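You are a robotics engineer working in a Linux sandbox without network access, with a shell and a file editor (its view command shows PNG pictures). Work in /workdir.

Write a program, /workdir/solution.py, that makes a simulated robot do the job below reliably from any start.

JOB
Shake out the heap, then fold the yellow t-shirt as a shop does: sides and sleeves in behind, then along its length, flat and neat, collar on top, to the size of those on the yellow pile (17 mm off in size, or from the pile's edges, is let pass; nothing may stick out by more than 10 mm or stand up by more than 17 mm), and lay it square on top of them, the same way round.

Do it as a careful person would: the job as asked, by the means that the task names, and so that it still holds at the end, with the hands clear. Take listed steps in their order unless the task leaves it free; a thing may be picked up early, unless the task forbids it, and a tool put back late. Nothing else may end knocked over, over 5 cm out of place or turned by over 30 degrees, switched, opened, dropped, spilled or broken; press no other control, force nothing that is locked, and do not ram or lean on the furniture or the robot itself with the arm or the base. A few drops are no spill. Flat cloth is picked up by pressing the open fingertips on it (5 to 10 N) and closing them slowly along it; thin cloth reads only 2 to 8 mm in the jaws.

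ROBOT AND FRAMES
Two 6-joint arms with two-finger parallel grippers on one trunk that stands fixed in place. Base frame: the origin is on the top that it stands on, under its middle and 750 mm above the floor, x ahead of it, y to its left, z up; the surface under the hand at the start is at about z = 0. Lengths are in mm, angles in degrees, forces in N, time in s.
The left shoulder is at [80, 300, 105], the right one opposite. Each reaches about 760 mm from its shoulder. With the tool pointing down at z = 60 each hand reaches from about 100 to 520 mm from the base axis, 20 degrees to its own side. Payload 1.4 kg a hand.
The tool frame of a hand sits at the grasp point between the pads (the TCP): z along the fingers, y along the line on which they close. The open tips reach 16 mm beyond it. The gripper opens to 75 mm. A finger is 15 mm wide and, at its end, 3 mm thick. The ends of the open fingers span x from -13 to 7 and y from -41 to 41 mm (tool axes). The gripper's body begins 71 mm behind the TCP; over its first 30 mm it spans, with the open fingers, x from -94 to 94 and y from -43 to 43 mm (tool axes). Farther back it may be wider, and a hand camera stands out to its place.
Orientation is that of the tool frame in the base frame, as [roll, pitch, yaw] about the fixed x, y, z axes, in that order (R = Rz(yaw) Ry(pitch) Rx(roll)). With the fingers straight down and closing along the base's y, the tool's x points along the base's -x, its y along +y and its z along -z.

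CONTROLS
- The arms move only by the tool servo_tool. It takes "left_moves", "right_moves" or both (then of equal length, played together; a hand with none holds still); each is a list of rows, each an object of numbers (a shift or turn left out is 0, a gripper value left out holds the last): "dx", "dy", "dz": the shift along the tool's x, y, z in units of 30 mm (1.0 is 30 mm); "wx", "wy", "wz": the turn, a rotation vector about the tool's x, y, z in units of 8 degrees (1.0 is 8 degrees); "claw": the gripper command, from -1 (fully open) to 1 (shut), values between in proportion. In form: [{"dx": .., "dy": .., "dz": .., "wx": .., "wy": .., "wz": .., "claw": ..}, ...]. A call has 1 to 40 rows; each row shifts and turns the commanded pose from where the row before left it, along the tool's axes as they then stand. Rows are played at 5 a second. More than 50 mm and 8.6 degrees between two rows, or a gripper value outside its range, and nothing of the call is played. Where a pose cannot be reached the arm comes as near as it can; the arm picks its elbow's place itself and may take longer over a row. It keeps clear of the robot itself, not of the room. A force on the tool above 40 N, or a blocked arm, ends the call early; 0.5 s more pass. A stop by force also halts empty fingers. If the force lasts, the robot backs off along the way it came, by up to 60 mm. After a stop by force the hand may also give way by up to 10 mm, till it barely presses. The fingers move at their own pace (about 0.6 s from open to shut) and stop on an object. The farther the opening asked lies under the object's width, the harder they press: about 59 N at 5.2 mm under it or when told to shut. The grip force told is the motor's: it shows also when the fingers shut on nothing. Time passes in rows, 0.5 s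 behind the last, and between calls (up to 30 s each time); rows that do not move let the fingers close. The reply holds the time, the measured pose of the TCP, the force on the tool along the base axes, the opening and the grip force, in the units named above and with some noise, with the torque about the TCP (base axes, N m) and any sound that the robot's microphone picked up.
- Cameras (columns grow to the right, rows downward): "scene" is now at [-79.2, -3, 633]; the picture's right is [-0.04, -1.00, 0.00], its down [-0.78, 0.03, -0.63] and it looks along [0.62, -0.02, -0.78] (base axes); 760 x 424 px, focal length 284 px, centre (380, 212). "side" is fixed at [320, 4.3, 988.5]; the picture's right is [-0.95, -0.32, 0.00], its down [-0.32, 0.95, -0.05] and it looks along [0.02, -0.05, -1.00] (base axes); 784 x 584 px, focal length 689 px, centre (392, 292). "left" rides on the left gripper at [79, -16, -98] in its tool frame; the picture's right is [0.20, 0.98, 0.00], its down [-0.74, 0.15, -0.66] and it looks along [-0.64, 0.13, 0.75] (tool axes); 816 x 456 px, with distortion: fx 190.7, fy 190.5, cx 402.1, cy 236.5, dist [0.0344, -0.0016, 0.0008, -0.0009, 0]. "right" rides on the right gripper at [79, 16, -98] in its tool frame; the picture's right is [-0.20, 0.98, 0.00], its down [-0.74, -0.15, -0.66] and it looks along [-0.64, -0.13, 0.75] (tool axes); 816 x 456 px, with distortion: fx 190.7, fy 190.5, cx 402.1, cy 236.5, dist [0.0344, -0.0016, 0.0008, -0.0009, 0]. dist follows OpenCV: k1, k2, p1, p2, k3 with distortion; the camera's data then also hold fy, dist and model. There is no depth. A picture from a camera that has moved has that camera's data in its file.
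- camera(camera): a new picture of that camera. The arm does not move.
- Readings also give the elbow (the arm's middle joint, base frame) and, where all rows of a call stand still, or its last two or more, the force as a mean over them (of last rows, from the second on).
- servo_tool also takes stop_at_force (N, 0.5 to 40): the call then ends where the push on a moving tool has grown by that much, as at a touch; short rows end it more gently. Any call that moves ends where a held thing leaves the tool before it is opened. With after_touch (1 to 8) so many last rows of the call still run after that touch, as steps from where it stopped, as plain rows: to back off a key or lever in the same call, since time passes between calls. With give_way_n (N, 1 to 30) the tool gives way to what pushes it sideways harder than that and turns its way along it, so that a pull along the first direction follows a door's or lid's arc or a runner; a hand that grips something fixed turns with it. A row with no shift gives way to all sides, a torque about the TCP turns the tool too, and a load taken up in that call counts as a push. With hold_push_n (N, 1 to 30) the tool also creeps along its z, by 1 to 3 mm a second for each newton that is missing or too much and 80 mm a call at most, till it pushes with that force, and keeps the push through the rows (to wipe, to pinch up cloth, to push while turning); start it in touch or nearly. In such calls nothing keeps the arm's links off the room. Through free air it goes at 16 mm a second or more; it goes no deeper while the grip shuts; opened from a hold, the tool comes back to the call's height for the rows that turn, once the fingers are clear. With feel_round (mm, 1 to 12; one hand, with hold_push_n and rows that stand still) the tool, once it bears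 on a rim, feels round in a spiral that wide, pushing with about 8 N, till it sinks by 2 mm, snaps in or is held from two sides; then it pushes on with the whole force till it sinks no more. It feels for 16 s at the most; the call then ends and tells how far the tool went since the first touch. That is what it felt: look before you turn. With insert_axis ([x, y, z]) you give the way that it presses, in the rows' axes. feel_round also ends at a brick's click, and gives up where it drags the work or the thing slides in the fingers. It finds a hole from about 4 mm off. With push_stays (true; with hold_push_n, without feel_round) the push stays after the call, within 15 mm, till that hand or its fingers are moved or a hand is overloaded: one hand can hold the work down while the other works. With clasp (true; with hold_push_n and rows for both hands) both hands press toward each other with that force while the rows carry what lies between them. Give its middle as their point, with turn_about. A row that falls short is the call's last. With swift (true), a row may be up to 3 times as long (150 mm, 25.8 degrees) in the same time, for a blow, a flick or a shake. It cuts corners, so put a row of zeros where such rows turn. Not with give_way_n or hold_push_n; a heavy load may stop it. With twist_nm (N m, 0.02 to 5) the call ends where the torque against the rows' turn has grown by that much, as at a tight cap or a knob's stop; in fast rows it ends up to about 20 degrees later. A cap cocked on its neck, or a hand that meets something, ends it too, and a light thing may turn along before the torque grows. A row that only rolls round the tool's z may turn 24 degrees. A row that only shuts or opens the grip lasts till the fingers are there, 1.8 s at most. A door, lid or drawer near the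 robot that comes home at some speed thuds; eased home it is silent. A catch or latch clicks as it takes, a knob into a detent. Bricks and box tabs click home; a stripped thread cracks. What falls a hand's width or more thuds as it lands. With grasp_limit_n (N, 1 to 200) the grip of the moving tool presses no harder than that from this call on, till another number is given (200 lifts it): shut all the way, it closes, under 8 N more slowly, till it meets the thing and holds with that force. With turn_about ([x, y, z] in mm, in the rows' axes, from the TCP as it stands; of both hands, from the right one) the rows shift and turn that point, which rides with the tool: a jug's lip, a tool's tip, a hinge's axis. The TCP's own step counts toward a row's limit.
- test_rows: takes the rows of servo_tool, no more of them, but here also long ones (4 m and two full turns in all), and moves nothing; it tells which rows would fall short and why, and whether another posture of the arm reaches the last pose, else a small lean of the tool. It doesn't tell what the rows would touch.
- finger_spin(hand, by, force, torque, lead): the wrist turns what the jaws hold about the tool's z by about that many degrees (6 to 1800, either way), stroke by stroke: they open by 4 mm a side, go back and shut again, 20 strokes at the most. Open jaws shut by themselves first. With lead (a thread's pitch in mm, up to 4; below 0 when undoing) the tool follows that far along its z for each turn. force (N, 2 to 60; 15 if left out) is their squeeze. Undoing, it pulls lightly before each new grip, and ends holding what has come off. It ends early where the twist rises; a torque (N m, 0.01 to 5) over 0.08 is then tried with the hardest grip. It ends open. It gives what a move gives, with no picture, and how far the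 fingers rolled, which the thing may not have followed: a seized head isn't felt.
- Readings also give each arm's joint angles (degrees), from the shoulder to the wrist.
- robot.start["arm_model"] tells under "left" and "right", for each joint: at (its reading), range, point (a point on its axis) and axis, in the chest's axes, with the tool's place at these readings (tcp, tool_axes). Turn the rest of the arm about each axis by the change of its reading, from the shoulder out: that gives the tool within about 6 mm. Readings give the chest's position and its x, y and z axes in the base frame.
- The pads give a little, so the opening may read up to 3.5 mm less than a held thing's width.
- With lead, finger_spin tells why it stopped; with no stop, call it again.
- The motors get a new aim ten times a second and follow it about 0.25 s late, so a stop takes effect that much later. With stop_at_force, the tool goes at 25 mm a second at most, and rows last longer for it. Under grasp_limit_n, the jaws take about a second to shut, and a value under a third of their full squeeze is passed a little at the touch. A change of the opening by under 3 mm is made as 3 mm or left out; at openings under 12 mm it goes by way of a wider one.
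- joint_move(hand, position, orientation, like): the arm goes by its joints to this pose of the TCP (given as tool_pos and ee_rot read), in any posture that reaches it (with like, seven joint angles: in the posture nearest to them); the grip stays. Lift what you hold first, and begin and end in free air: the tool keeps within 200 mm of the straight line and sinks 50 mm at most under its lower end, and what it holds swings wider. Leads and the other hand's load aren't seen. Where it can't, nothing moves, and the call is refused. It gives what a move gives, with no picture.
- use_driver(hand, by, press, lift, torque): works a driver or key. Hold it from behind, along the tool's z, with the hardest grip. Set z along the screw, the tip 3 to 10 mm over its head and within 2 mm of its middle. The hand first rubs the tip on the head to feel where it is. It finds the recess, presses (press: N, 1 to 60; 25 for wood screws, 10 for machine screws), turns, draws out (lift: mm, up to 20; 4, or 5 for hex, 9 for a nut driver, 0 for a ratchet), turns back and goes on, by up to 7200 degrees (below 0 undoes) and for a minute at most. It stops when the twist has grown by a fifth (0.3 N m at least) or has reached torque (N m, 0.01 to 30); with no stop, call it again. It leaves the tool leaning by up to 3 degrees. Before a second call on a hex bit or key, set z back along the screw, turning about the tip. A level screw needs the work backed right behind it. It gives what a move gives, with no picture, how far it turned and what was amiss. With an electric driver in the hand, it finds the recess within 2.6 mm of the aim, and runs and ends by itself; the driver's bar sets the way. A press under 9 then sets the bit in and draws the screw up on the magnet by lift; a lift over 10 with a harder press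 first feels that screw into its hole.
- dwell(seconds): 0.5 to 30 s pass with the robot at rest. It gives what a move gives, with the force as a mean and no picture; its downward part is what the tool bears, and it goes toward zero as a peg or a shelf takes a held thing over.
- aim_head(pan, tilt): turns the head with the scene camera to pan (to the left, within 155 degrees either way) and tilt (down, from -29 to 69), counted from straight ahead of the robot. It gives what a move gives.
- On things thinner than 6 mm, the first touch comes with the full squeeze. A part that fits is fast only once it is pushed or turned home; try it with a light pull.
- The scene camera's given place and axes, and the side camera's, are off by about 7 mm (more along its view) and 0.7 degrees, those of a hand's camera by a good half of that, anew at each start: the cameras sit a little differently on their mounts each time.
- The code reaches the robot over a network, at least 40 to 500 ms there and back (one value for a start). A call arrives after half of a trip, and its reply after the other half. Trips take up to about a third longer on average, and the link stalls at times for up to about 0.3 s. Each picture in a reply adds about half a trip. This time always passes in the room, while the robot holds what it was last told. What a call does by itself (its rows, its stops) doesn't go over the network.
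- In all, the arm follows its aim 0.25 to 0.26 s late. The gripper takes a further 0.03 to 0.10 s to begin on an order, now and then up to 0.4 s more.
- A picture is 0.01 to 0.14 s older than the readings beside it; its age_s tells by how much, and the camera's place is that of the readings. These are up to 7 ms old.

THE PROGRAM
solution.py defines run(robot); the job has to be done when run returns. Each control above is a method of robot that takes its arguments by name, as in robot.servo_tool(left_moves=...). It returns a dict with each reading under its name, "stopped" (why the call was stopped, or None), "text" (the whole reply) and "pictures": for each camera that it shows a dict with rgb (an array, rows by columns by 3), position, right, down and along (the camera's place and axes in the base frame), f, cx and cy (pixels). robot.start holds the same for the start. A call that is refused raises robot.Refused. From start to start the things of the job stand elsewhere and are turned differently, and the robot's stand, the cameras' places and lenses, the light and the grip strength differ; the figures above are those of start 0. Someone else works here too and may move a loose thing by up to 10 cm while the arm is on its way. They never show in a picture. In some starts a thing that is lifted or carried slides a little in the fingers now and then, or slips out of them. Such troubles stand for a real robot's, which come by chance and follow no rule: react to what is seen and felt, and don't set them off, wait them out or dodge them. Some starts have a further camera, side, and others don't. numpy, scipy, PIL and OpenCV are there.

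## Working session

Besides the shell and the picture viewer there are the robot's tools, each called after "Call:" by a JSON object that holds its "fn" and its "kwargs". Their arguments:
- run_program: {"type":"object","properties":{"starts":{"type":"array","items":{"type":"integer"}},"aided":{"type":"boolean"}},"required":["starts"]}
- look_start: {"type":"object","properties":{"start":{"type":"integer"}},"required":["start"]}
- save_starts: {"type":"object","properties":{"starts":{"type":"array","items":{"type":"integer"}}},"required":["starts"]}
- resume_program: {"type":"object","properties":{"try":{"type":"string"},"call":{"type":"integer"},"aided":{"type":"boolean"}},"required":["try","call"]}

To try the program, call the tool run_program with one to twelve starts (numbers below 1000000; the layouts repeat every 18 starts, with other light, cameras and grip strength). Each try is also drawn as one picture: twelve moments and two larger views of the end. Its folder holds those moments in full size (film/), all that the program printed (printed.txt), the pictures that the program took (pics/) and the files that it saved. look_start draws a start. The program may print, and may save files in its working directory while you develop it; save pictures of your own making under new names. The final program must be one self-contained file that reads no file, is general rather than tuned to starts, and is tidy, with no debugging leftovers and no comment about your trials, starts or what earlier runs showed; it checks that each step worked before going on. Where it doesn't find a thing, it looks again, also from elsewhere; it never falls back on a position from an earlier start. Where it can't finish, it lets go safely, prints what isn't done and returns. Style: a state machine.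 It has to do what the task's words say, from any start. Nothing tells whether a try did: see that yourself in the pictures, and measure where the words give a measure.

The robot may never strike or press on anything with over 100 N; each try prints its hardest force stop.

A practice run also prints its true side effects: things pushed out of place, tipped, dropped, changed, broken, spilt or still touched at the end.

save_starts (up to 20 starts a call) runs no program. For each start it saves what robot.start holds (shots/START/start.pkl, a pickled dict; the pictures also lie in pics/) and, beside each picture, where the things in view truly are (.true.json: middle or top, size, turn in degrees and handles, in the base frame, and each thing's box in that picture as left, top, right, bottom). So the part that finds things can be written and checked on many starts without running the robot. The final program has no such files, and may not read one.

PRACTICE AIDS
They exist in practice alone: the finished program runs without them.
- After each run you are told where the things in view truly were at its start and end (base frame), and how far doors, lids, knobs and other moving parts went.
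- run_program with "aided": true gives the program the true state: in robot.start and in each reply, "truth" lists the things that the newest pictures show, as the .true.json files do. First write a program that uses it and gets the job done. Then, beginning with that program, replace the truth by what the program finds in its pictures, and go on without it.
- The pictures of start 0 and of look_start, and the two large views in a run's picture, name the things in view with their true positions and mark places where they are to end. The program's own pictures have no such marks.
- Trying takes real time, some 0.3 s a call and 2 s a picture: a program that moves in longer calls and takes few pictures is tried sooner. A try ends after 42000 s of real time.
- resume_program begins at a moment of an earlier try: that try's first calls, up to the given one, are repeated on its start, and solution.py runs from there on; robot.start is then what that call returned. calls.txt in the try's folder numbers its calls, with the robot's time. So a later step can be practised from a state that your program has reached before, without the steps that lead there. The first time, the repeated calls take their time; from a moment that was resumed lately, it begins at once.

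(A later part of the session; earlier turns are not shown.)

View /workdir/v/a.png

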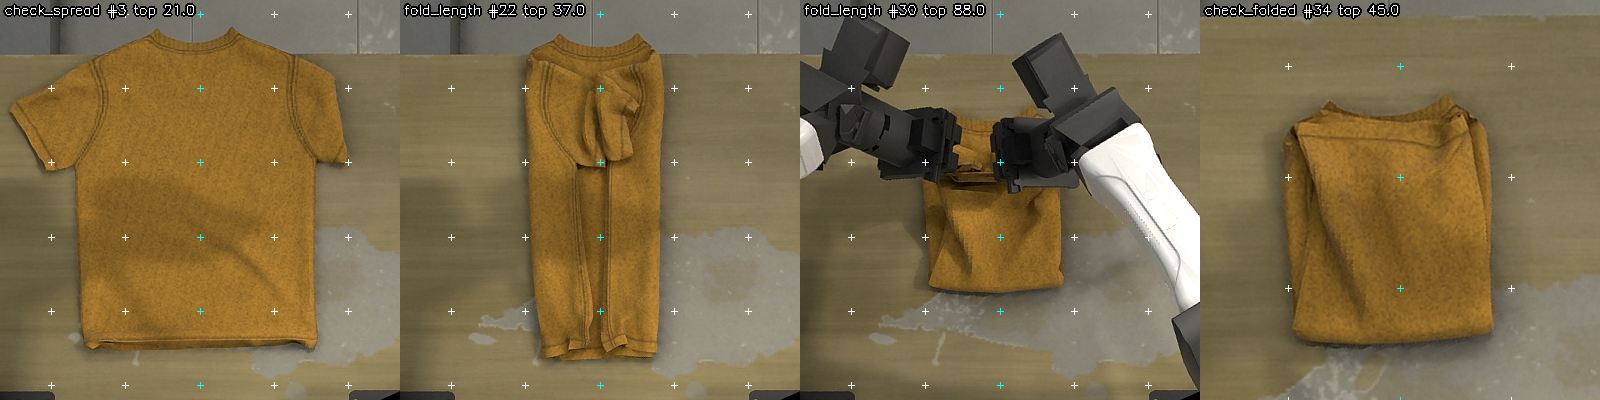

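```bash
cd /workdir && wc -l src/*.py && cat src/a_arm.py src/b_motion.py
```

```text
  136 src/a_arm.py
  245 src/b_motion.py
  255 src/c_vision.py
  294 src/d_skills.py
  401 src/e_job.py
 1331 total
"""Shakes out a heaped t-shirt, folds it as a shop does and lays it on the pile of folded ones."""
import cv2
import numpy as np
from scipy import ndimage, optimize
from scipy.spatial.transform import Rotation

# ------------------------------------------------------------------ geometry

UP = np.array([0.0, 0.0, 1.0])


def unit(v):
    v = np.asarray(v, float)
    return v / np.maximum(np.linalg.norm(v, axis=-1, keepdims=True), 1e-9)


def direction(degrees):
    return np.array([np.cos(np.radians(degrees)), np.sin(np.radians(degrees))])


def bearing(v):
    return float(np.degrees(np.arctan2(v[1], v[0])))


def wrap(degrees):
    return (degrees + 180.0) % 360.0 - 180.0


def at(xy, z):
    return np.array([xy[0], xy[1], z], float)


def turn2(degrees):
    c, s = direction(degrees)
    return np.array([[c, -s], [s, c]])


def rotation(vectors):
    """Rotation matrices for an array of rotation vectors in degrees."""
    vectors = np.asarray(vectors, float)
    return Rotation.from_rotvec(vectors.reshape(-1, 3), degrees=True).as_matrix().reshape(vectors.shape + (3,))


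def rotation_vector(matrices):
    return Rotation.from_matrix(matrices).as_rotvec(degrees=True)


def attitude(heading, lean=0.0, toward=None):
    """A hand's attitude: the swing of its fingertips from straight down (x, y), and its heading.

    The fingers close across the heading, and the hand's camera rides behind it."""
    return np.append(lean * direction(heading if toward is None else toward), heading)


def tool_frame(swing, heading):
    nil = np.zeros_like(swing[..., 0])
    lean = rotation(np.stack([swing[..., 1], -swing[..., 0], nil], -1))
    return lean @ (rotation(np.asarray(heading)[..., None] * UP) * [-1, 1, -1])


def attitude_of(frame):
    z = frame[:, 2]
    swing = unit(z[:2]) * np.degrees(np.arccos(np.clip(-z[2], -1, 1)))
    return np.append(swing, bearing(-tool_frame(swing, 0.0).T[0] @ frame[:, :2] * [-1, -1]))


# ------------------------------------------------------------------ the arms

HANDS = ("left", "right")
SIDE = {"left": 1.0, "right": -1.0}
OTHER = {"left": "right", "right": "left"}
UPPER_ARM, FOREARM, FOREARM_BEND, WRIST, HAND, HAND_OFFSET = 264.0, 252.2, 13.8, 74.0, 166.3, 44.0
JOINT_RANGE = np.array([[-148, 148], [-88, 118], [2, 175], [-88, 88], [-88, 88], [-118, 118]], float)
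TIP = 16.0
# Balls (x, y, z, radius) that cover the gripper and its camera, in the left tool's frame.
HAND_BALLS = np.array([[-4, 0, 8, 10], [-8, 53, -36, 11], [-12, -52, -28, 14], [-82, 46, -57, 11],
                       [-85, -51, -60, 12], [-45, 0, -140, 30], [90, -20, -103, 10], [29, -10, -120, 8]], float)
# Radii of the balls on the wrist, its motor, the forearm's end, the forearm, the elbow and the upper arm.
ARM_RADII = np.array([41, 41, 56, 30, 54, 70, 43, 43], float)
BALL_RADII = np.concatenate([HAND_BALLS[:, 3], ARM_RADII])


def shoulder(hand):
    return np.array([60.0, 300.0 * SIDE[hand], 105.0])


def solve_arm(hand, pos, rot):
    """For arrays of tool poses: the room left to the joint limits, and the balls that cover the arm."""
    x, z = rot[..., 0], rot[..., 2]
    base = shoulder(hand)
    wrist = pos - HAND * z - HAND_OFFSET * x
    w = wrist - base
    out = unit(w * [1, 1, 0])
    across = np.stack([-out[..., 1], out[..., 0], out[..., 2]], -1)
    pitch = np.arctan2((z * out).sum(-1), z[..., 2])
    pitch = np.where(pitch < -np.pi / 2, pitch + 2 * np.pi, pitch)
    sin, cos = np.sin(pitch)[..., None], np.cos(pitch)[..., None]
    r = (w * out).sum(-1) - 20.0 - WRIST * sin[..., 0]
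    h = w[..., 2] - WRIST * cos[..., 0]
    span = np.hypot(r, h)
    bend = np.arccos(np.clip((span ** 2 - UPPER_ARM ** 2 - FOREARM ** 2) / (2 * UPPER_ARM * FOREARM), -1, 1))
    lift = np.arctan2(r, h) - np.arctan2(FOREARM * np.sin(bend), UPPER_ARM + FOREARM * np.cos(bend))
    unrolled = cos * out - sin * UP
    roll = np.arctan2((np.cross(unrolled, x) * z).sum(-1), (unrolled * x).sum(-1))
    joints = np.degrees(np.stack([np.arctan2(out[..., 1], out[..., 0]), lift, bend, pitch - lift - bend,
                                  np.arcsin(np.clip((z * across).sum(-1), -1, 1)), roll], -1))
    joints += [0, 0, FOREARM_BEND, -FOREARM_BEND, 0, 0]
    slack = np.minimum(joints - JOINT_RANGE[:, 0], JOINT_RANGE[:, 1] - joints).min(-1)
    slack = np.minimum(slack, (UPPER_ARM + FOREARM - span) / 2)
    root = base + 20.0 * out
    elbow = root + UPPER_ARM * (np.sin(lift)[..., None] * out + np.cos(lift)[..., None] * UP)
    knuckle = wrist - WRIST * (sin * out + cos * UP)
    local = HAND_BALLS[:, :3] * [1, SIDE[hand], 1]
    on_hand = pos[..., None, :] + local @ np.swapaxes(rot, -1, -2)
    on_arm = np.stack([wrist, wrist - 62 * unrolled, knuckle, (2 * knuckle + elbow) / 3, (knuckle + 2 * elbow) / 3,
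                       elbow, (2 * elbow + root) / 3, (elbow + 2 * root) / 3], -2)
    return slack, np.concatenate([on_hand, on_arm], -2)


def body_gap(hand, balls):
    """Distance of an arm from the head's post, the arms' bases and plates, and its own upper arm."""
    n = len(HAND_BALLS)
    x, y, z = balls[..., 0], balls[..., 1], balls[..., 2]
    post = np.minimum(np.hypot(x + 0.3 * z, y) - 34, np.sqrt(x * x + y * y + np.maximum(z - 71, 0) ** 2) - 48)
    ahead, above = (x - 60) ** 2, np.maximum(z - 95, 0) ** 2
    plates = np.sqrt(ahead + np.maximum(abs(abs(y) - 300) - 87, 0) ** 2 + z * z) - 68
    other = np.sqrt(ahead + (y + 300 * SIDE[hand]) ** 2 + above) - 73
    own = np.sqrt(ahead + (y - 300 * SIDE[hand]) ** 2 + above) - 73
    gap = (np.minimum(post, other) - BALL_RADII).min(-1)
    gap = np.minimum(gap, (np.minimum(own, plates) - BALL_RADII)[..., :n + 3].min(-1))
    return np.minimum(gap, ball_gap(balls[..., :n, :], balls[..., -3:, :], BALL_RADII[:n], BALL_RADII[-3:]))


def ball_gap(a, b, radii_a=BALL_RADII, radii_b=BALL_RADII):
    square = (a * a).sum(-1)[..., :, None] + (b * b).sum(-1)[..., None, :] - 2 * a @ np.swapaxes(b, -1, -2)
    return (np.sqrt(np.maximum(square, 0)) - radii_a[:, None] - radii_b).min((-1, -2))


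# ------------------------------------------------------------------ moving

OPEN_GAP = 75.0
EXTRA_LEAN = np.arange(-30.0, 116.0, 5.0)
EXTRA_TWIST = np.arange(-48.0, 49.0, 8.0)
SLACK_WANTED, GAP_WANTED = 7.0, 18.0
DETOURS = ((130.0, 20.0), (200.0, 60.0), (60.0, 110.0))


class Trouble(Exception):
    """A step did not work; the state machine looks afresh."""


class Goal:
    """Where a hand is to be at the end of a leg. What is None stays; a firm attitude is not to be bent."""

    def __init__(self, pos=None, att=None, gap=None, firm=False, by=(0.0, 0.0, 0.0)):
        self.pos, self.att, self.gap, self.firm, self.by = pos, att, gap, firm, by

    def pose_from(self, pos, att):
        return (pos if self.pos is None else self.pos) + self.by, att if self.att is None else self.att


class Leg:
    """A straight piece of a move, for one or both hands, at so many mm a row. A free leg may take a detour."""

    def __init__(self, goals, pace=46.0, rows=1, free=False):
        self.goals, self.pace, self.rows, self.free = goals, pace, rows, free


def radial(hand, pos):
    return unit(np.asarray(pos)[..., :2] - shoulder(hand)[:2])


def rows_needed(track, pace):
    """For each step of a track, the share of a row that its shift or its turn takes."""
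    frames = tool_frame(track[:, 3:5], track[:, 5])
    turns = np.linalg.norm(rotation_vector(np.swapaxes(frames[:-1], 1, 2) @ frames[1:]), axis=1)
    return np.maximum(np.linalg.norm(np.diff(track[:, :3], axis=0), axis=1) / pace, turns / 8.3)


class Arms:
    """Plans and plays moves in the base frame, and keeps track of the commanded poses."""

    def __init__(self, robot):
        self.robot = robot
        self.reading = robot.start
        self.pos, self.att = {}, {}
        self.gap = {hand: OPEN_GAP if self.opening(hand) > 20 else 0.0 for hand in HANDS}
        self.walls = []
        for hand in HANDS:
            self.adopt_reading(hand)

    def tcp(self, hand):
        return np.array(self.reading[hand + "_tool_pos"], float)

    def frame(self, hand):
        return Rotation.from_euler("xyz", self.reading[hand + "_ee_rot"], degrees=True).as_matrix()

    def opening(self, hand):
        return self.reading[hand + "_finger_gap"]

    def balls(self, hand):
        return solve_arm(hand, self.tcp(hand), self.frame(hand))[1]

    def adopt_reading(self, hand):
        self.pos[hand], self.att[hand] = self.tcp(hand), attitude_of(self.frame(hand))

    def strain(self, hand, pos, frame, other=None):
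        """How far poses fall short of the wanted room to the joint limits, the robot and the room; 0 is fine."""
        slack, balls = solve_arm(hand, pos, frame)
        gap = body_gap(hand, balls)
        if other is not None:
            gap = np.minimum(gap, ball_gap(balls, other))
        gap = np.minimum(gap, (balls[..., 3:, 2] - BALL_RADII[3:]).min(-1))
        for normal, offset in self.walls:
            gap = np.minimum(gap, (offset - balls[..., :2] @ normal - BALL_RADII).min(-1))
        return np.maximum(np.maximum((SLACK_WANTED - slack) / SLACK_WANTED, (GAP_WANTED - gap) / GAP_WANTED), 0)

    def leaned_clear(self, hand, pos, att, way):
        """The attitude with the least lean added in a direction that leaves the arm clear."""
        leans = np.arange(0, 120, 2.5)
        swings = att[:2] + leans[:, None] * way
        strain = self.strain(hand, pos, tool_frame(swings, np.full(len(leans), att[2])))
        return np.append(swings[np.argmin(strain + 2e-3 * leans)], att[2])

    def goal(self, hand, pos):
        """A goal at which the hand leans away from its shoulder, the more the higher it is."""
        return Goal(pos, attitude(bearing(radial(hand, pos)), max(0.21 * (pos[2] - 105), 10.0)))

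    def stance(self, wishes, play=45.0):
        """For hands that are to pinch at (place, heading): the nearest clear attitudes with level fingertips."""
        turns, leans = (a.ravel() for a in np.meshgrid(np.linspace(-play, play, 19), np.arange(-10.0, 51.0, 5.0)))
        options = []
        for hand, (xy, heading) in wishes.items():
            atts = np.array([attitude(heading + turn, lean) for turn, lean in zip(turns, leans)])
            frames = tool_frame(atts[:, :2], atts[:, 2])
            strain = np.max([self.strain(hand, at(xy, z), frames) for z in (TIP, 55.0)], 0)
            cost = 12 * strain + 12 * strain ** 2 + (turns / 30) ** 2 + (leans / 30) ** 2
            best = np.argsort(cost)[:170]
            options.append((atts[best], cost[best], solve_arm(hand, at(xy, TIP), frames[best])[1]))
        if len(options) == 1:
            return dict(zip(wishes, options[0][0]))
        (atts, cost, balls), (other_atts, other_cost, other_balls) = options
        crowding = np.maximum(1.4 - ball_gap(balls[:, None], other_balls) / GAP_WANTED, 0)
        total = cost[:, None] + other_cost + 12 * crowding + 12 * crowding ** 2
        first, second = np.unravel_index(total.argmin(), total.shape)
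        return dict(zip(wishes, (atts[first], other_atts[second])))

    def sample(self, legs, start):
        """Cuts legs into short steps: for each hand the positions, the attitudes wished and their firmness."""
        hands = [hand for hand in HANDS if any(hand in leg.goals for leg in legs)]
        track = {hand: [np.concatenate([*start[hand], [1.0]])] for hand in hands}
        ends = []
        for leg in legs:
            last, new = {hand: track[hand][-1] for hand in hands}, {}
            for hand in hands:
                goal = leg.goals.get(hand, Goal(firm=last[hand][6] > 0))
                new[hand] = np.concatenate([*goal.pose_from(last[hand][:3], last[hand][3:6]), [float(goal.firm)]])
                if not goal.firm:
                    new[hand][3:6] = self.leaned_clear(hand, new[hand][:3], new[hand][3:6], radial(hand, new[hand]))
                was, now = (bearing(radial(hand, row[:3])) for row in (last[hand], new[hand]))
                new[hand][5] = last[hand][5] + wrap(now - was) + wrap(new[hand][5] - now) - wrap(last[hand][5] - was)
            steps = int(max(max(np.linalg.norm(new[hand][:3] - last[hand][:3]) / 14,
                                np.linalg.norm(new[hand][3:6] - last[hand][3:6]) / 7) for hand in hands)) + 1
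            for hand in hands:
                rows = np.linspace(last[hand], new[hand], steps + 1)[1:]
                rows[:-1, 6] = min(last[hand][6], new[hand][6]) if len(ends) else 0.0
                track[hand].extend(rows)
            ends.append(len(track[hands[0]]) - 1)
        return {hand: np.array(rows) for hand, rows in track.items()}, ends

    def ease(self, hand, track, other):
        """Leans and twists the hand along a track, as little as will keep the arm clear."""
        pos, att = track[:, :3], track[:, 3:6]
        if self.strain(hand, pos, tool_frame(att[:, :2], att[:, 2]), other)[1:].max() == 0:
            return att
        out = radial(hand, pos)
        swing = att[:, None, None, :2] + EXTRA_LEAN[:, None, None] * out[:, None, None, :]
        frames = tool_frame(swing, att[:, None, None, 2] + EXTRA_TWIST).astype(np.float32)
        strain = self.strain(hand, pos[:, None, None, :], frames, None if other is None else other[:, None, None])
        bent = (EXTRA_LEAN[:, None] / 40) ** 2 + (EXTRA_TWIST / 25) ** 2
        cost = 40 * strain + 60 * strain ** 2 + bent * (1 + 3000 * track[:, 6, None, None])
        total, moves = cost[0] + 1e6 * bent, []
        shifts = [(i, j) for i in (0, -1, 1) for j in (0, -1, 1)]
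        for step_cost in cost[1:]:
            padded = np.pad(total, 1, constant_values=1e12)
            options = np.stack([padded[1 + i:1 + i + bent.shape[0], 1 + j:1 + j + bent.shape[1]]
                                + 0.3 * (abs(i) + abs(j)) for i, j in shifts])
            moves.append(options.argmin(0))
            total = options.min(0) + step_cost
        cells = [np.array(np.unravel_index(total.argmin(), total.shape))]
        for move in moves[::-1]:
            cells.append(cells[-1] + shifts[move[tuple(cells[-1])]])
        cells = np.array(cells[::-1])
        extra = np.stack([EXTRA_LEAN[cells[:, 0]], EXTRA_TWIST[cells[:, 1]]], -1)
        loose = np.flatnonzero(track[:-1, 6] == 0)
        extra[loose] = (extra[loose - 1] + 2 * extra[loose] + extra[loose + 1]) / 4
        return att + np.column_stack([extra[:, :1] * out, extra[:, 1]])

    def plan(self, legs, start=None):
        """Returns the tracks of the hands that move, the steps at which the legs end, and the worst strain."""
        start = start or {hand: (self.pos[hand], self.att[hand]) for hand in HANDS}
        tracks, ends = self.sample(legs, start)

        def arm_along(hand):
            if hand not in tracks:
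                pos, att = start[hand]
                return np.repeat(solve_arm(hand, pos, tool_frame(att[:2], att[2]))[1][None], ends[-1] + 1, 0)
            track = tracks[hand]
            return solve_arm(hand, track[:, :3], tool_frame(track[:, 3:5], track[:, 5]))[1]

        for order, hand in enumerate(tracks):
            other = None if order == 0 and len(tracks) == 2 else arm_along(OTHER[hand])
            tracks[hand][:, 3:6] = self.ease(hand, tracks[hand], other)
        worst = 0.0
        for hand, track in tracks.items():
            strain = self.strain(hand, track[:, :3], tool_frame(track[:, 3:5], track[:, 5]), arm_along(OTHER[hand]))
            worst = max(worst, float(np.where(strain > strain[0], strain, np.minimum(strain, 0.9))[1:].max()))
        return tracks, ends, worst

    def with_detours(self, legs, ahead, above):
        """The legs with a waypoint put into each free one, ahead of and above its end that is nearer the arm's base."""
        places, result = {hand: (self.pos[hand], self.att[hand]) for hand in HANDS}, []
        for leg in legs:
            ends = {hand: goal.pose_from(*places[hand]) for hand, goal in leg.goals.items()}
            if leg.free:
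                nearer = {hand: min(places[hand], end, key=lambda pose: np.linalg.norm(pose[0] - shoulder(hand)))
                          for hand, end in ends.items()}
                result.append(Leg({hand: Goal(pos + [ahead, 0, above], att) for hand, (pos, att) in nearer.items()}))
            result.append(leg)
            places.update(ends)
        return result

    def move(self, legs, **options):
        tracks, ends, strain = self.plan(legs)
        direct = legs
        for detour in DETOURS if any(leg.free for leg in legs) else ():
            if strain > 0.6:
                longer = self.with_detours(direct, *detour)
                plan = self.plan(longer)
                if plan[2] < strain:
                    legs, (tracks, ends, strain) = longer, plan
        if strain > 1.3:
            raise Trouble("no clear way for the arm")
        rows = {hand: [] for hand in tracks}
        first = 0
        for leg, last in zip(legs, ends):
            effort = np.max([rows_needed(track[first:last + 1], leg.pace) for track in tracks.values()], 0)
            clock = np.concatenate([[0], np.cumsum(effort + 1e-6)])
            count = max(leg.rows, int(np.ceil(clock[-1] - 1e-3)))
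            for hand, track in tracks.items():
                goal = leg.goals.get(hand, Goal())
                gaps = np.linspace(self.gap[hand], self.gap[hand] if goal.gap is None else goal.gap, count + 1)[1:]
                for moment, gap in zip(np.linspace(0, clock[-1], count + 1)[1:], gaps):
                    pose = np.array([np.interp(moment, clock, track[first:last + 1, k]) for k in range(6)])
                    rows[hand].append(self.row_to(hand, pose[:3], pose[3:], gap))
            first = last
        self.play(rows, **options)

    def row_to(self, hand, pos, att, gap):
        frame = tool_frame(self.att[hand][:2], self.att[hand][2])
        shift = frame.T @ (pos - self.pos[hand]) / 30.0
        turn = rotation_vector(frame.T @ tool_frame(att[:2], att[2])) / 8.0
        self.pos[hand], self.att[hand], self.gap[hand] = pos, att, gap
        values = [*shift, *turn, 1.0 - 2.0 * gap / OPEN_GAP]
        return {key: float(value) for key, value in zip(("dx", "dy", "dz", "wx", "wy", "wz", "claw"), values)}

    def play(self, rows, **options):
        count = len(next(iter(rows.values())))
        for first in range(0, count, 40):
            moves = {hand + "_moves": part[first:first + 40] for hand, part in rows.items()}
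            self.reading = self.robot.servo_tool(**moves, **options)
            if self.reading["stopped"]:
                break
        pressing = {hand: self.pos[hand][2] < self.tcp(hand)[2] and self.pos[hand][2] < 70 for hand in rows}
        astray = [hand for hand in rows
                  if np.linalg.norm(self.tcp(hand) - self.pos[hand]) > (45 if pressing[hand] else 38)]
        if self.reading["stopped"] or astray:
            for hand in rows:
                self.adopt_reading(hand)
                self.gap[hand] = self.opening(hand) if self.opening(hand) > 18 else 0.0
            raise Trouble("a move ended short of its goal")
```

```bash
cd /workdir && cat src/d_skills.py
```

```text
# ------------------------------------------------------------------ skills

TOUCH, RIM_LEAN = 21.0, 16.0
CAMERA = np.array([79.0, -16.0, -98.0])


class Spot:
    """A place to pinch, as the head's camera sees it, with the hand's attitude and opening."""

    def __init__(self, xy, att, gap):
        self.xy, self.att, self.gap = np.asarray(xy, float), att, gap


def facing(frame, hand, twist, forward, inward=0.0):
    """A hand's attitude in a frame: turned toward the other hand, its fingertips swung forward and inward."""
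    return np.append(turn2(frame.heading) @ [forward, -SIDE[hand] * inward], frame.heading - SIDE[hand] * twist)


def pitched(frame, hand, inward, pitch):
    """The attitude of a hand that holds an edge which runs across a frame: leaned inward, then pitched about that edge."""
    att = facing(frame, hand, 90, 0, inward)
    return attitude_of(rotation(-pitch * at(direction(frame.heading + 90), 0.0)) @ tool_frame(att[:2], att[2]))


class Skills:
    """Looking, pinching, shaking, laying down and sliding the tray."""

    def __init__(self, robot):
        self.robot, self.arms = robot, Arms(robot)
        self.head = None
        self.work = Frame((0, 0))
        self.edges = []
        self.pile = self.pile_size = self.home = None
        self.offset = {hand: np.zeros(2) for hand in HANDS}

    # Looking

    def picture(self, camera):
        return View(self.robot.camera(camera=camera)["pictures"][camera])

    def look(self, pan, tilt):
        if self.head != (round(pan), tilt):
            self.head = (round(pan), tilt)
            self.arms.reading = self.robot.aim_head(pan=self.head[0], tilt=tilt)
        return self.picture("scene")

    def look_at_shirt(self, tilt=57, aside=0):
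        view = self.look(bearing(self.work.place([400, 0])) + aside, tilt)
        corners = self.pile.box(*self.pile_size / 2 + 12)
        view.ignore(np.concatenate([raised(corners, 0.0), raised(corners, PILE_TOP)]))
        return view

    def look_at_hanging(self, hands):
        middle = np.mean([self.arms.tcp(hand) for hand in hands], 0)
        return hanging(self.look_at_shirt(45), Frame(middle, self.work.heading), (-240.0, 240.0), middle[2])

    def room_on_table(self, xy):
        return min(offset - np.max(np.asarray(xy) @ normal) for normal, offset in self.edges)

    def behind_fingers(self, hand, view, points):
        frame, tcp = self.arms.frame(hand), self.arms.tcp(hand)
        eye, rays = (view.position - tcp) @ frame, (points - view.position) @ frame
        crossing = eye + rays * ((7.0 - eye[0]) / np.minimum(rays[..., 0], -1e-3))[..., None]
        out, back = abs(crossing[..., 1]) - self.arms.opening(hand) / 2, TIP - crossing[..., 2]
        return (back > -7) & (out < 9 + 0.8 * back) & ((out > -7 - 0.1 * back) | (back > 50))

    def match(self, hand, scene, xy, heights):
        """Matches the cloth round a place in the hand's picture to the head's, and keeps the offset between them."""
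        view, step, reach = self.picture(hand), 1.5, 22
        wide = raster(*[(-(40 + reach) * step, (40.5 + reach) * step)] * 2, step)
        near, shifts = wide[reach:-reach, reach:-reach], wide[40:-40, 40:-40]
        weight, seen, expected = np.exp(-(near ** 2).sum(-1) / (2 * 33.0 ** 2)), 1.0, 1.0
        for z in heights:
            points = raised(xy + self.offset[hand] + near, z)
            weight *= view.covers(points) & ~self.behind_fingers(hand, view, points)
            seen = np.minimum(seen, 2 * view.sample(view.cloth, points) - 1)
            expected = np.minimum(expected, 2 * scene.sample(scene.cloth, raised(xy + wide, z)) - 1)
        seen = seen * weight / max(weight.sum(), 1.0)
        score = cv2.matchTemplate(expected.astype(np.float32), seen.astype(np.float32), cv2.TM_CCORR)
        best = np.unravel_index(np.argmax(score - 0.05 * (shifts ** 2).sum(-1) / 20.0 ** 2), score.shape)
        if score[best] < 0.6 or abs(shifts[best]).max() > (reach - 1) * step:
            raise Trouble("the cloth is no longer where it was seen")
        self.offset[hand] = self.offset[hand] - shifts[best]

    # Handling cloth

    def rest(self, hands=HANDS, high=False):
        x, z = (270.0, 400.0) if high else (330.0, 230.0)
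        return Leg({hand: self.arms.goal(hand, np.array([x, SIDE[hand] * 320, z])) for hand in hands}, free=True)

    def shifted(self, hands, by, gap=None):
        return {hand: Goal(by=by, gap=gap) for hand in hands}

    def abreast(self, u, half, z, v=0.0, turn=0.0, rise=0.0):
        """A leg for both hands to the two sides of a place, turned about it or with the left one raised."""
        frame = self.work.moved(u, v, turn)
        return Leg({hand: self.arms.goal(hand, frame.point(0, SIDE[hand] * half, z + SIDE[hand] * rise)) for hand in HANDS})

    def along_hem(self, u, half, z, lean, twist=90.0, **pace):
        """A leg for hands that hold the hem flat between their pads."""
        return Leg({hand: Goal(self.work.point(u, SIDE[hand] * half, z), facing(self.work, hand, twist, lean))
                    for hand in HANDS}, **pace)

    def over(self, spots, z, gap=None, **pace):
        return Leg({hand: Goal(at(spot.xy + self.offset[hand], z), spot.att, spot.gap if gap is None else gap, True)
                    for hand, spot in spots.items()}, **pace)

    def sight(self, spots, scene, hover, heights):
        """Brings the hands over their spots and has their cameras check them."""
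        self.arms.move([Leg({hand: Goal(at(spot.xy + self.offset[hand], hover + 45), spot.att, spot.gap)
                             for hand, spot in spots.items()}, free=True), self.over(spots, hover)])
        for hand, spot in spots.items():
            self.match(hand, scene, spot.xy, heights)

    def pinch(self, spots, scene, hover=48.0, heights=(4.0,)):
        """Presses the open fingertips down, undoes the slide that the soft arm makes in doing so, and shuts them."""
        arms = self.arms
        self.sight(spots, scene, hover, heights)
        give = {hand: np.linalg.norm(spot.xy - shoulder(hand)[:2]) / 20 - 2 for hand, spot in spots.items()}
        arms.move([self.over(spots, hover - 14, pace=22),
                   Leg({hand: Goal(at(spot.xy + self.offset[hand], TOUCH - give[hand]), firm=True)
                        for hand, spot in spots.items()}, pace=8)])
        arms.move([Leg({hand: Goal(by=(arms.pos[hand] - arms.tcp(hand)) * [1, 1, -1] - give[hand] * UP, firm=True)
                        for hand in spots}, pace=8),
                   Leg({hand: Goal(gap=0.0, firm=True) for hand in spots}, rows=2)])
        self.check_grip(spots)

    def take(self, find_spots, **options):
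        """Looks, pinches the spots that find_spots gives for the picture, and tries anew if that fails."""
        self.offset = {hand: np.clip(offset, -18, 18) for hand, offset in self.offset.items()}
        for tries_left in (2, 1, 0):
            scene = self.look_at_shirt()
            spots = find_spots(scene)
            try:
                self.pinch(spots, scene, **options)
                return spots
            except Trouble as trouble:
                log('=   retry', trouble)
                self.offset.update({hand: np.zeros(2) for hand in spots})
                self.arms.move(self.release(spots) + [self.rest(spots)])
                if not tries_left:
                    raise

    def spots(self, frame, wishes, gap, play=45.0):
        """The spots for hands that are to pinch at (u, v, heading) of a frame."""
        places = {hand: frame.place(wish[:2]) for hand, wish in wishes.items()}
        atts = self.arms.stance({hand: (places[hand] + self.offset[hand], frame.heading + wish[2])
                                 for hand, wish in wishes.items()}, play)
        return {hand: Spot(places[hand], atts[hand], gap) for hand in wishes}

    def tip_spot(self, hand, shape, way):
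        """The spot at which the fingers straddle the tip of the cloth that points farthest in a direction."""
        tip = shape.tip(way)
        inward = shape.inward(tip)
        straight = bearing(radial(hand, self.work.place(tip))) - self.work.heading
        heading = straight + np.clip(wrap(2 * (bearing(inward) - straight)) / 2, -45, 45)
        return self.spots(self.work, {hand: (*(tip + 18 * inward), heading)}, 42.0)

    def arcs(self, ends, bow):
        """The legs that turn pinched edges over, each on a bow from where it lies to its end, a place and attitude."""
        def on_bow(hand, angle):
            start, (end, att), share = at(self.arms.pos[hand], TIP), ends[hand], (1 - np.cos(angle)) / 2
            height = bow * np.linalg.norm(end[:2] - start[:2]) / 2
            return Goal(start + (end - start) * share + height * np.sin(angle) * UP,
                        self.arms.att[hand] + (att - self.arms.att[hand]) * share)

        return [Leg({hand: on_bow(hand, angle) for hand in ends}, pace=34) for angle in np.radians([25, 55, 90, 125, 155, 180])]

    def check_grip(self, hands):
        if min(self.arms.opening(hand) for hand in hands) < 0.7:
            raise Trouble("the fingers hold nothing")

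    def release(self, hands, gap=30.0, rise=65.0, away=(0.0, 0.0)):
        return [Leg({hand: Goal(gap=gap) for hand in hands}), Leg({hand: Goal(by=at(away, rise)) for hand in hands})]

    def smooth_off(self, heading):
        """The legs that let go of an edge which stands in the jaws, and stroke it over in a direction."""
        way = direction(heading)
        return [Leg(self.shifted(HANDS, at(9 * way, 0.0), 22.0), rows=2), Leg(self.shifted(HANDS, at(22 * way, 14.0)), pace=18),
                Leg(self.shifted(HANDS, 55 * UP))]

    def shake(self, hands, stroke=100.0, times=2):
        arms = self.arms
        tops = {hand: arms.pos[hand].copy() for hand in hands}
        arms.play({hand: [arms.row_to(hand, tops[hand] - drop * UP, arms.att[hand], 0.0)
                          for drop in (stroke, 0.0) * times] for hand in hands}, swift=True)
        self.check_grip(hands)

    def tauten(self, limit, step=20.0):
        """Parts the hands till the cloth between them pulls; returns half of its span."""
        def half(place):
            return (self.work.local(place("left"))[1] - self.work.local(place("right"))[1]) / 2

        def part(by):
            way = at(direction(self.work.heading + 90), 0.0)
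            self.arms.move([Leg({hand: Goal(self.arms.pos[hand] + SIDE[hand] * by * way) for hand in HANDS})])

        while half(self.arms.pos.get) - half(self.arms.tcp) < 7 and half(self.arms.pos.get) < limit:
            part(step)
        strain = half(self.arms.pos.get) - half(self.arms.tcp)
        if strain > 13:
            part(7 - strain)
        self.check_grip(HANDS)
        return half(self.arms.tcp)

    def holding_hands(self):
        return [hand for hand in HANDS if self.arms.gap[hand] == 0 and self.arms.opening(hand) > 0.7]

    def let_go(self):
        """Lowers what is held to the middle of the table, opens the hands and withdraws them."""
        arms = self.arms
        aloft = [hand for hand in self.holding_hands() if arms.pos[hand][2] > 110]
        idle = [hand for hand in HANDS if hand not in aloft]

        def lowered():
            shift = self.work.place([340, 0]) - np.mean([arms.pos[hand][:2] for hand in aloft], 0)
            return [Leg({hand: arms.goal(hand, at(arms.pos[hand][:2] + shift, 140)) for hand in aloft})]

        steps = [lambda: self.release(idle)] * bool(idle) + [lambda hand=hand: [self.rest([hand])] for hand in idle]
        steps += [lowered, lambda: self.release(aloft, 45)[:1], lambda: [self.rest(aloft)]] * bool(aloft)
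        for legs in steps:
            try:
                arms.move(legs(), grasp_limit_n=200)
            except (Trouble, self.robot.Refused):
                continue

    # The tray

    def find_pile(self):
        """Finds the bare pile: where it was last, or else anywhere on the table."""
        self.arms.move([self.rest(high=True)])
        pans = [] if self.pile is None else [bearing(self.pile.origin + [80, 0])]
        for pan in pans + [-35, 0, 35, -70, 70]:
            view = self.look(pan, 54)
            guess = pile_guess(view)
            if guess is not None and view.covers(raised(guess.box(150, 125), RIM_TOP)).all():
                found = Folded(view, guess, (PILE_TOP - 6, RIM_TOP))
                self.pile = found.frame
                return view, found
        raise Trouble("the yellow pile is not seen")

    def camera_goal(self, hand, eye, att):
        """The goal that puts a hand's camera at a place."""
        return Goal(eye - tool_frame(att[:2], att[2]) @ (CAMERA * [1, SIDE[hand], 1]), att, 20.0)

    def inspect(self):
        """Looks at the pile from straight above with the right hand, and along its top with the left."""
        above = self.camera_goal("right", at(self.pile.origin, 390), facing(self.pile, "right", -90, 30, 13))
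        self.arms.move([Leg({"right": above})])
        from_above = self.picture("right")
        way = radial("left", self.pile.origin)
        level = self.camera_goal("left", at(self.pile.origin - 260 * way, 86), attitude(bearing(way), 70))
        self.arms.move([self.rest(["right"], high=True), Leg({"left": Goal(level.pos + 90 * UP, level.att, 20.0)}), Leg({"left": level})])
        from_level = self.picture("left")
        self.arms.move([Leg(self.shifted(["left"], 90 * UP)), self.rest(["left"], high=True)])
        return from_above, from_level

    def rim_goal(self, pile, z, out=0.0, gap=None):
        place = pile.point(0, -self.pile_size[1] / 2 - TRAY_MARGIN - out, z)
        att = self.arms.leaned_clear("right", at(place, max(z, 70)), facing(pile, "right", 0, 0, RIM_LEAN), direction(pile.heading))
        return {"right": Goal(place, att, gap, z < 70)}

    def slide_tray(self, target):
        """Takes the tray by the middle of its right rim and slides it till the pile is at the target."""
        arms, pile = self.arms, Frame(self.pile.origin + self.offset["right"], self.pile.heading)
        arms.move([Leg(self.rim_goal(pile, 150, 10, 22.0)), Leg(self.rim_goal(pile, 66, 6))])
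        view = self.picture("right")
        rim = pile.moved(0, -self.pile_size[1] / 2 - TRAY_MARGIN)
        grid = raster((-90.0, 0.0), (-45.0, 45.0), 1.0)
        tray = pieces(view.shows(view.dark, raised(rim.place(grid), RIM_TOP)), 300)
        across = np.percentile(Shape(tray[0], grid).border(1, -1, -90, 0)[:, 1], 70) if tray else -np.inf
        if across < -40:
            raise Trouble("the tray's rim is not where it was seen")
        pile = pile.moved(0, across + 2)
        target = Frame(target.origin + pile.origin - self.pile.origin, target.heading)
        for aside in (0.0, -6.0, 6.0):
            arms.move([Leg(self.rim_goal(pile, 50, 6 + aside)), Leg(self.rim_goal(pile, 25, 6 + aside), pace=9)])
            if arms.tcp("right")[2] < 33:
                pile, target = pile.moved(0, -aside), target.moved(0, -aside)
                break
            arms.move([Leg(self.shifted(["right"], 28 * UP))])
        else:
            raise Trouble("the fingers do not get down round the tray's rim")
        arms.move([Leg(self.rim_goal(pile, 25, 0, 0.0), rows=2)], grasp_limit_n=25)
        self.check_grip(["right"])
        self.home = self.home or self.pile
        arms.move([Leg(self.rim_goal(target, 26), pace=18)])
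        lag = (arms.pos["right"] - arms.tcp("right"))[:2]
        arms.move([Leg(self.rim_goal(Frame(target.origin + lag, target.heading), 26), pace=12)])
        arms.move([Leg(self.rim_goal(target, 26, 2, 16.0)), Leg(self.rim_goal(target, 60, 10), pace=20),
                   Leg(self.rim_goal(target, 150, 20))], grasp_limit_n=200)
        self.pile = Frame(target.origin - pile.origin + self.pile.origin, target.heading)
```

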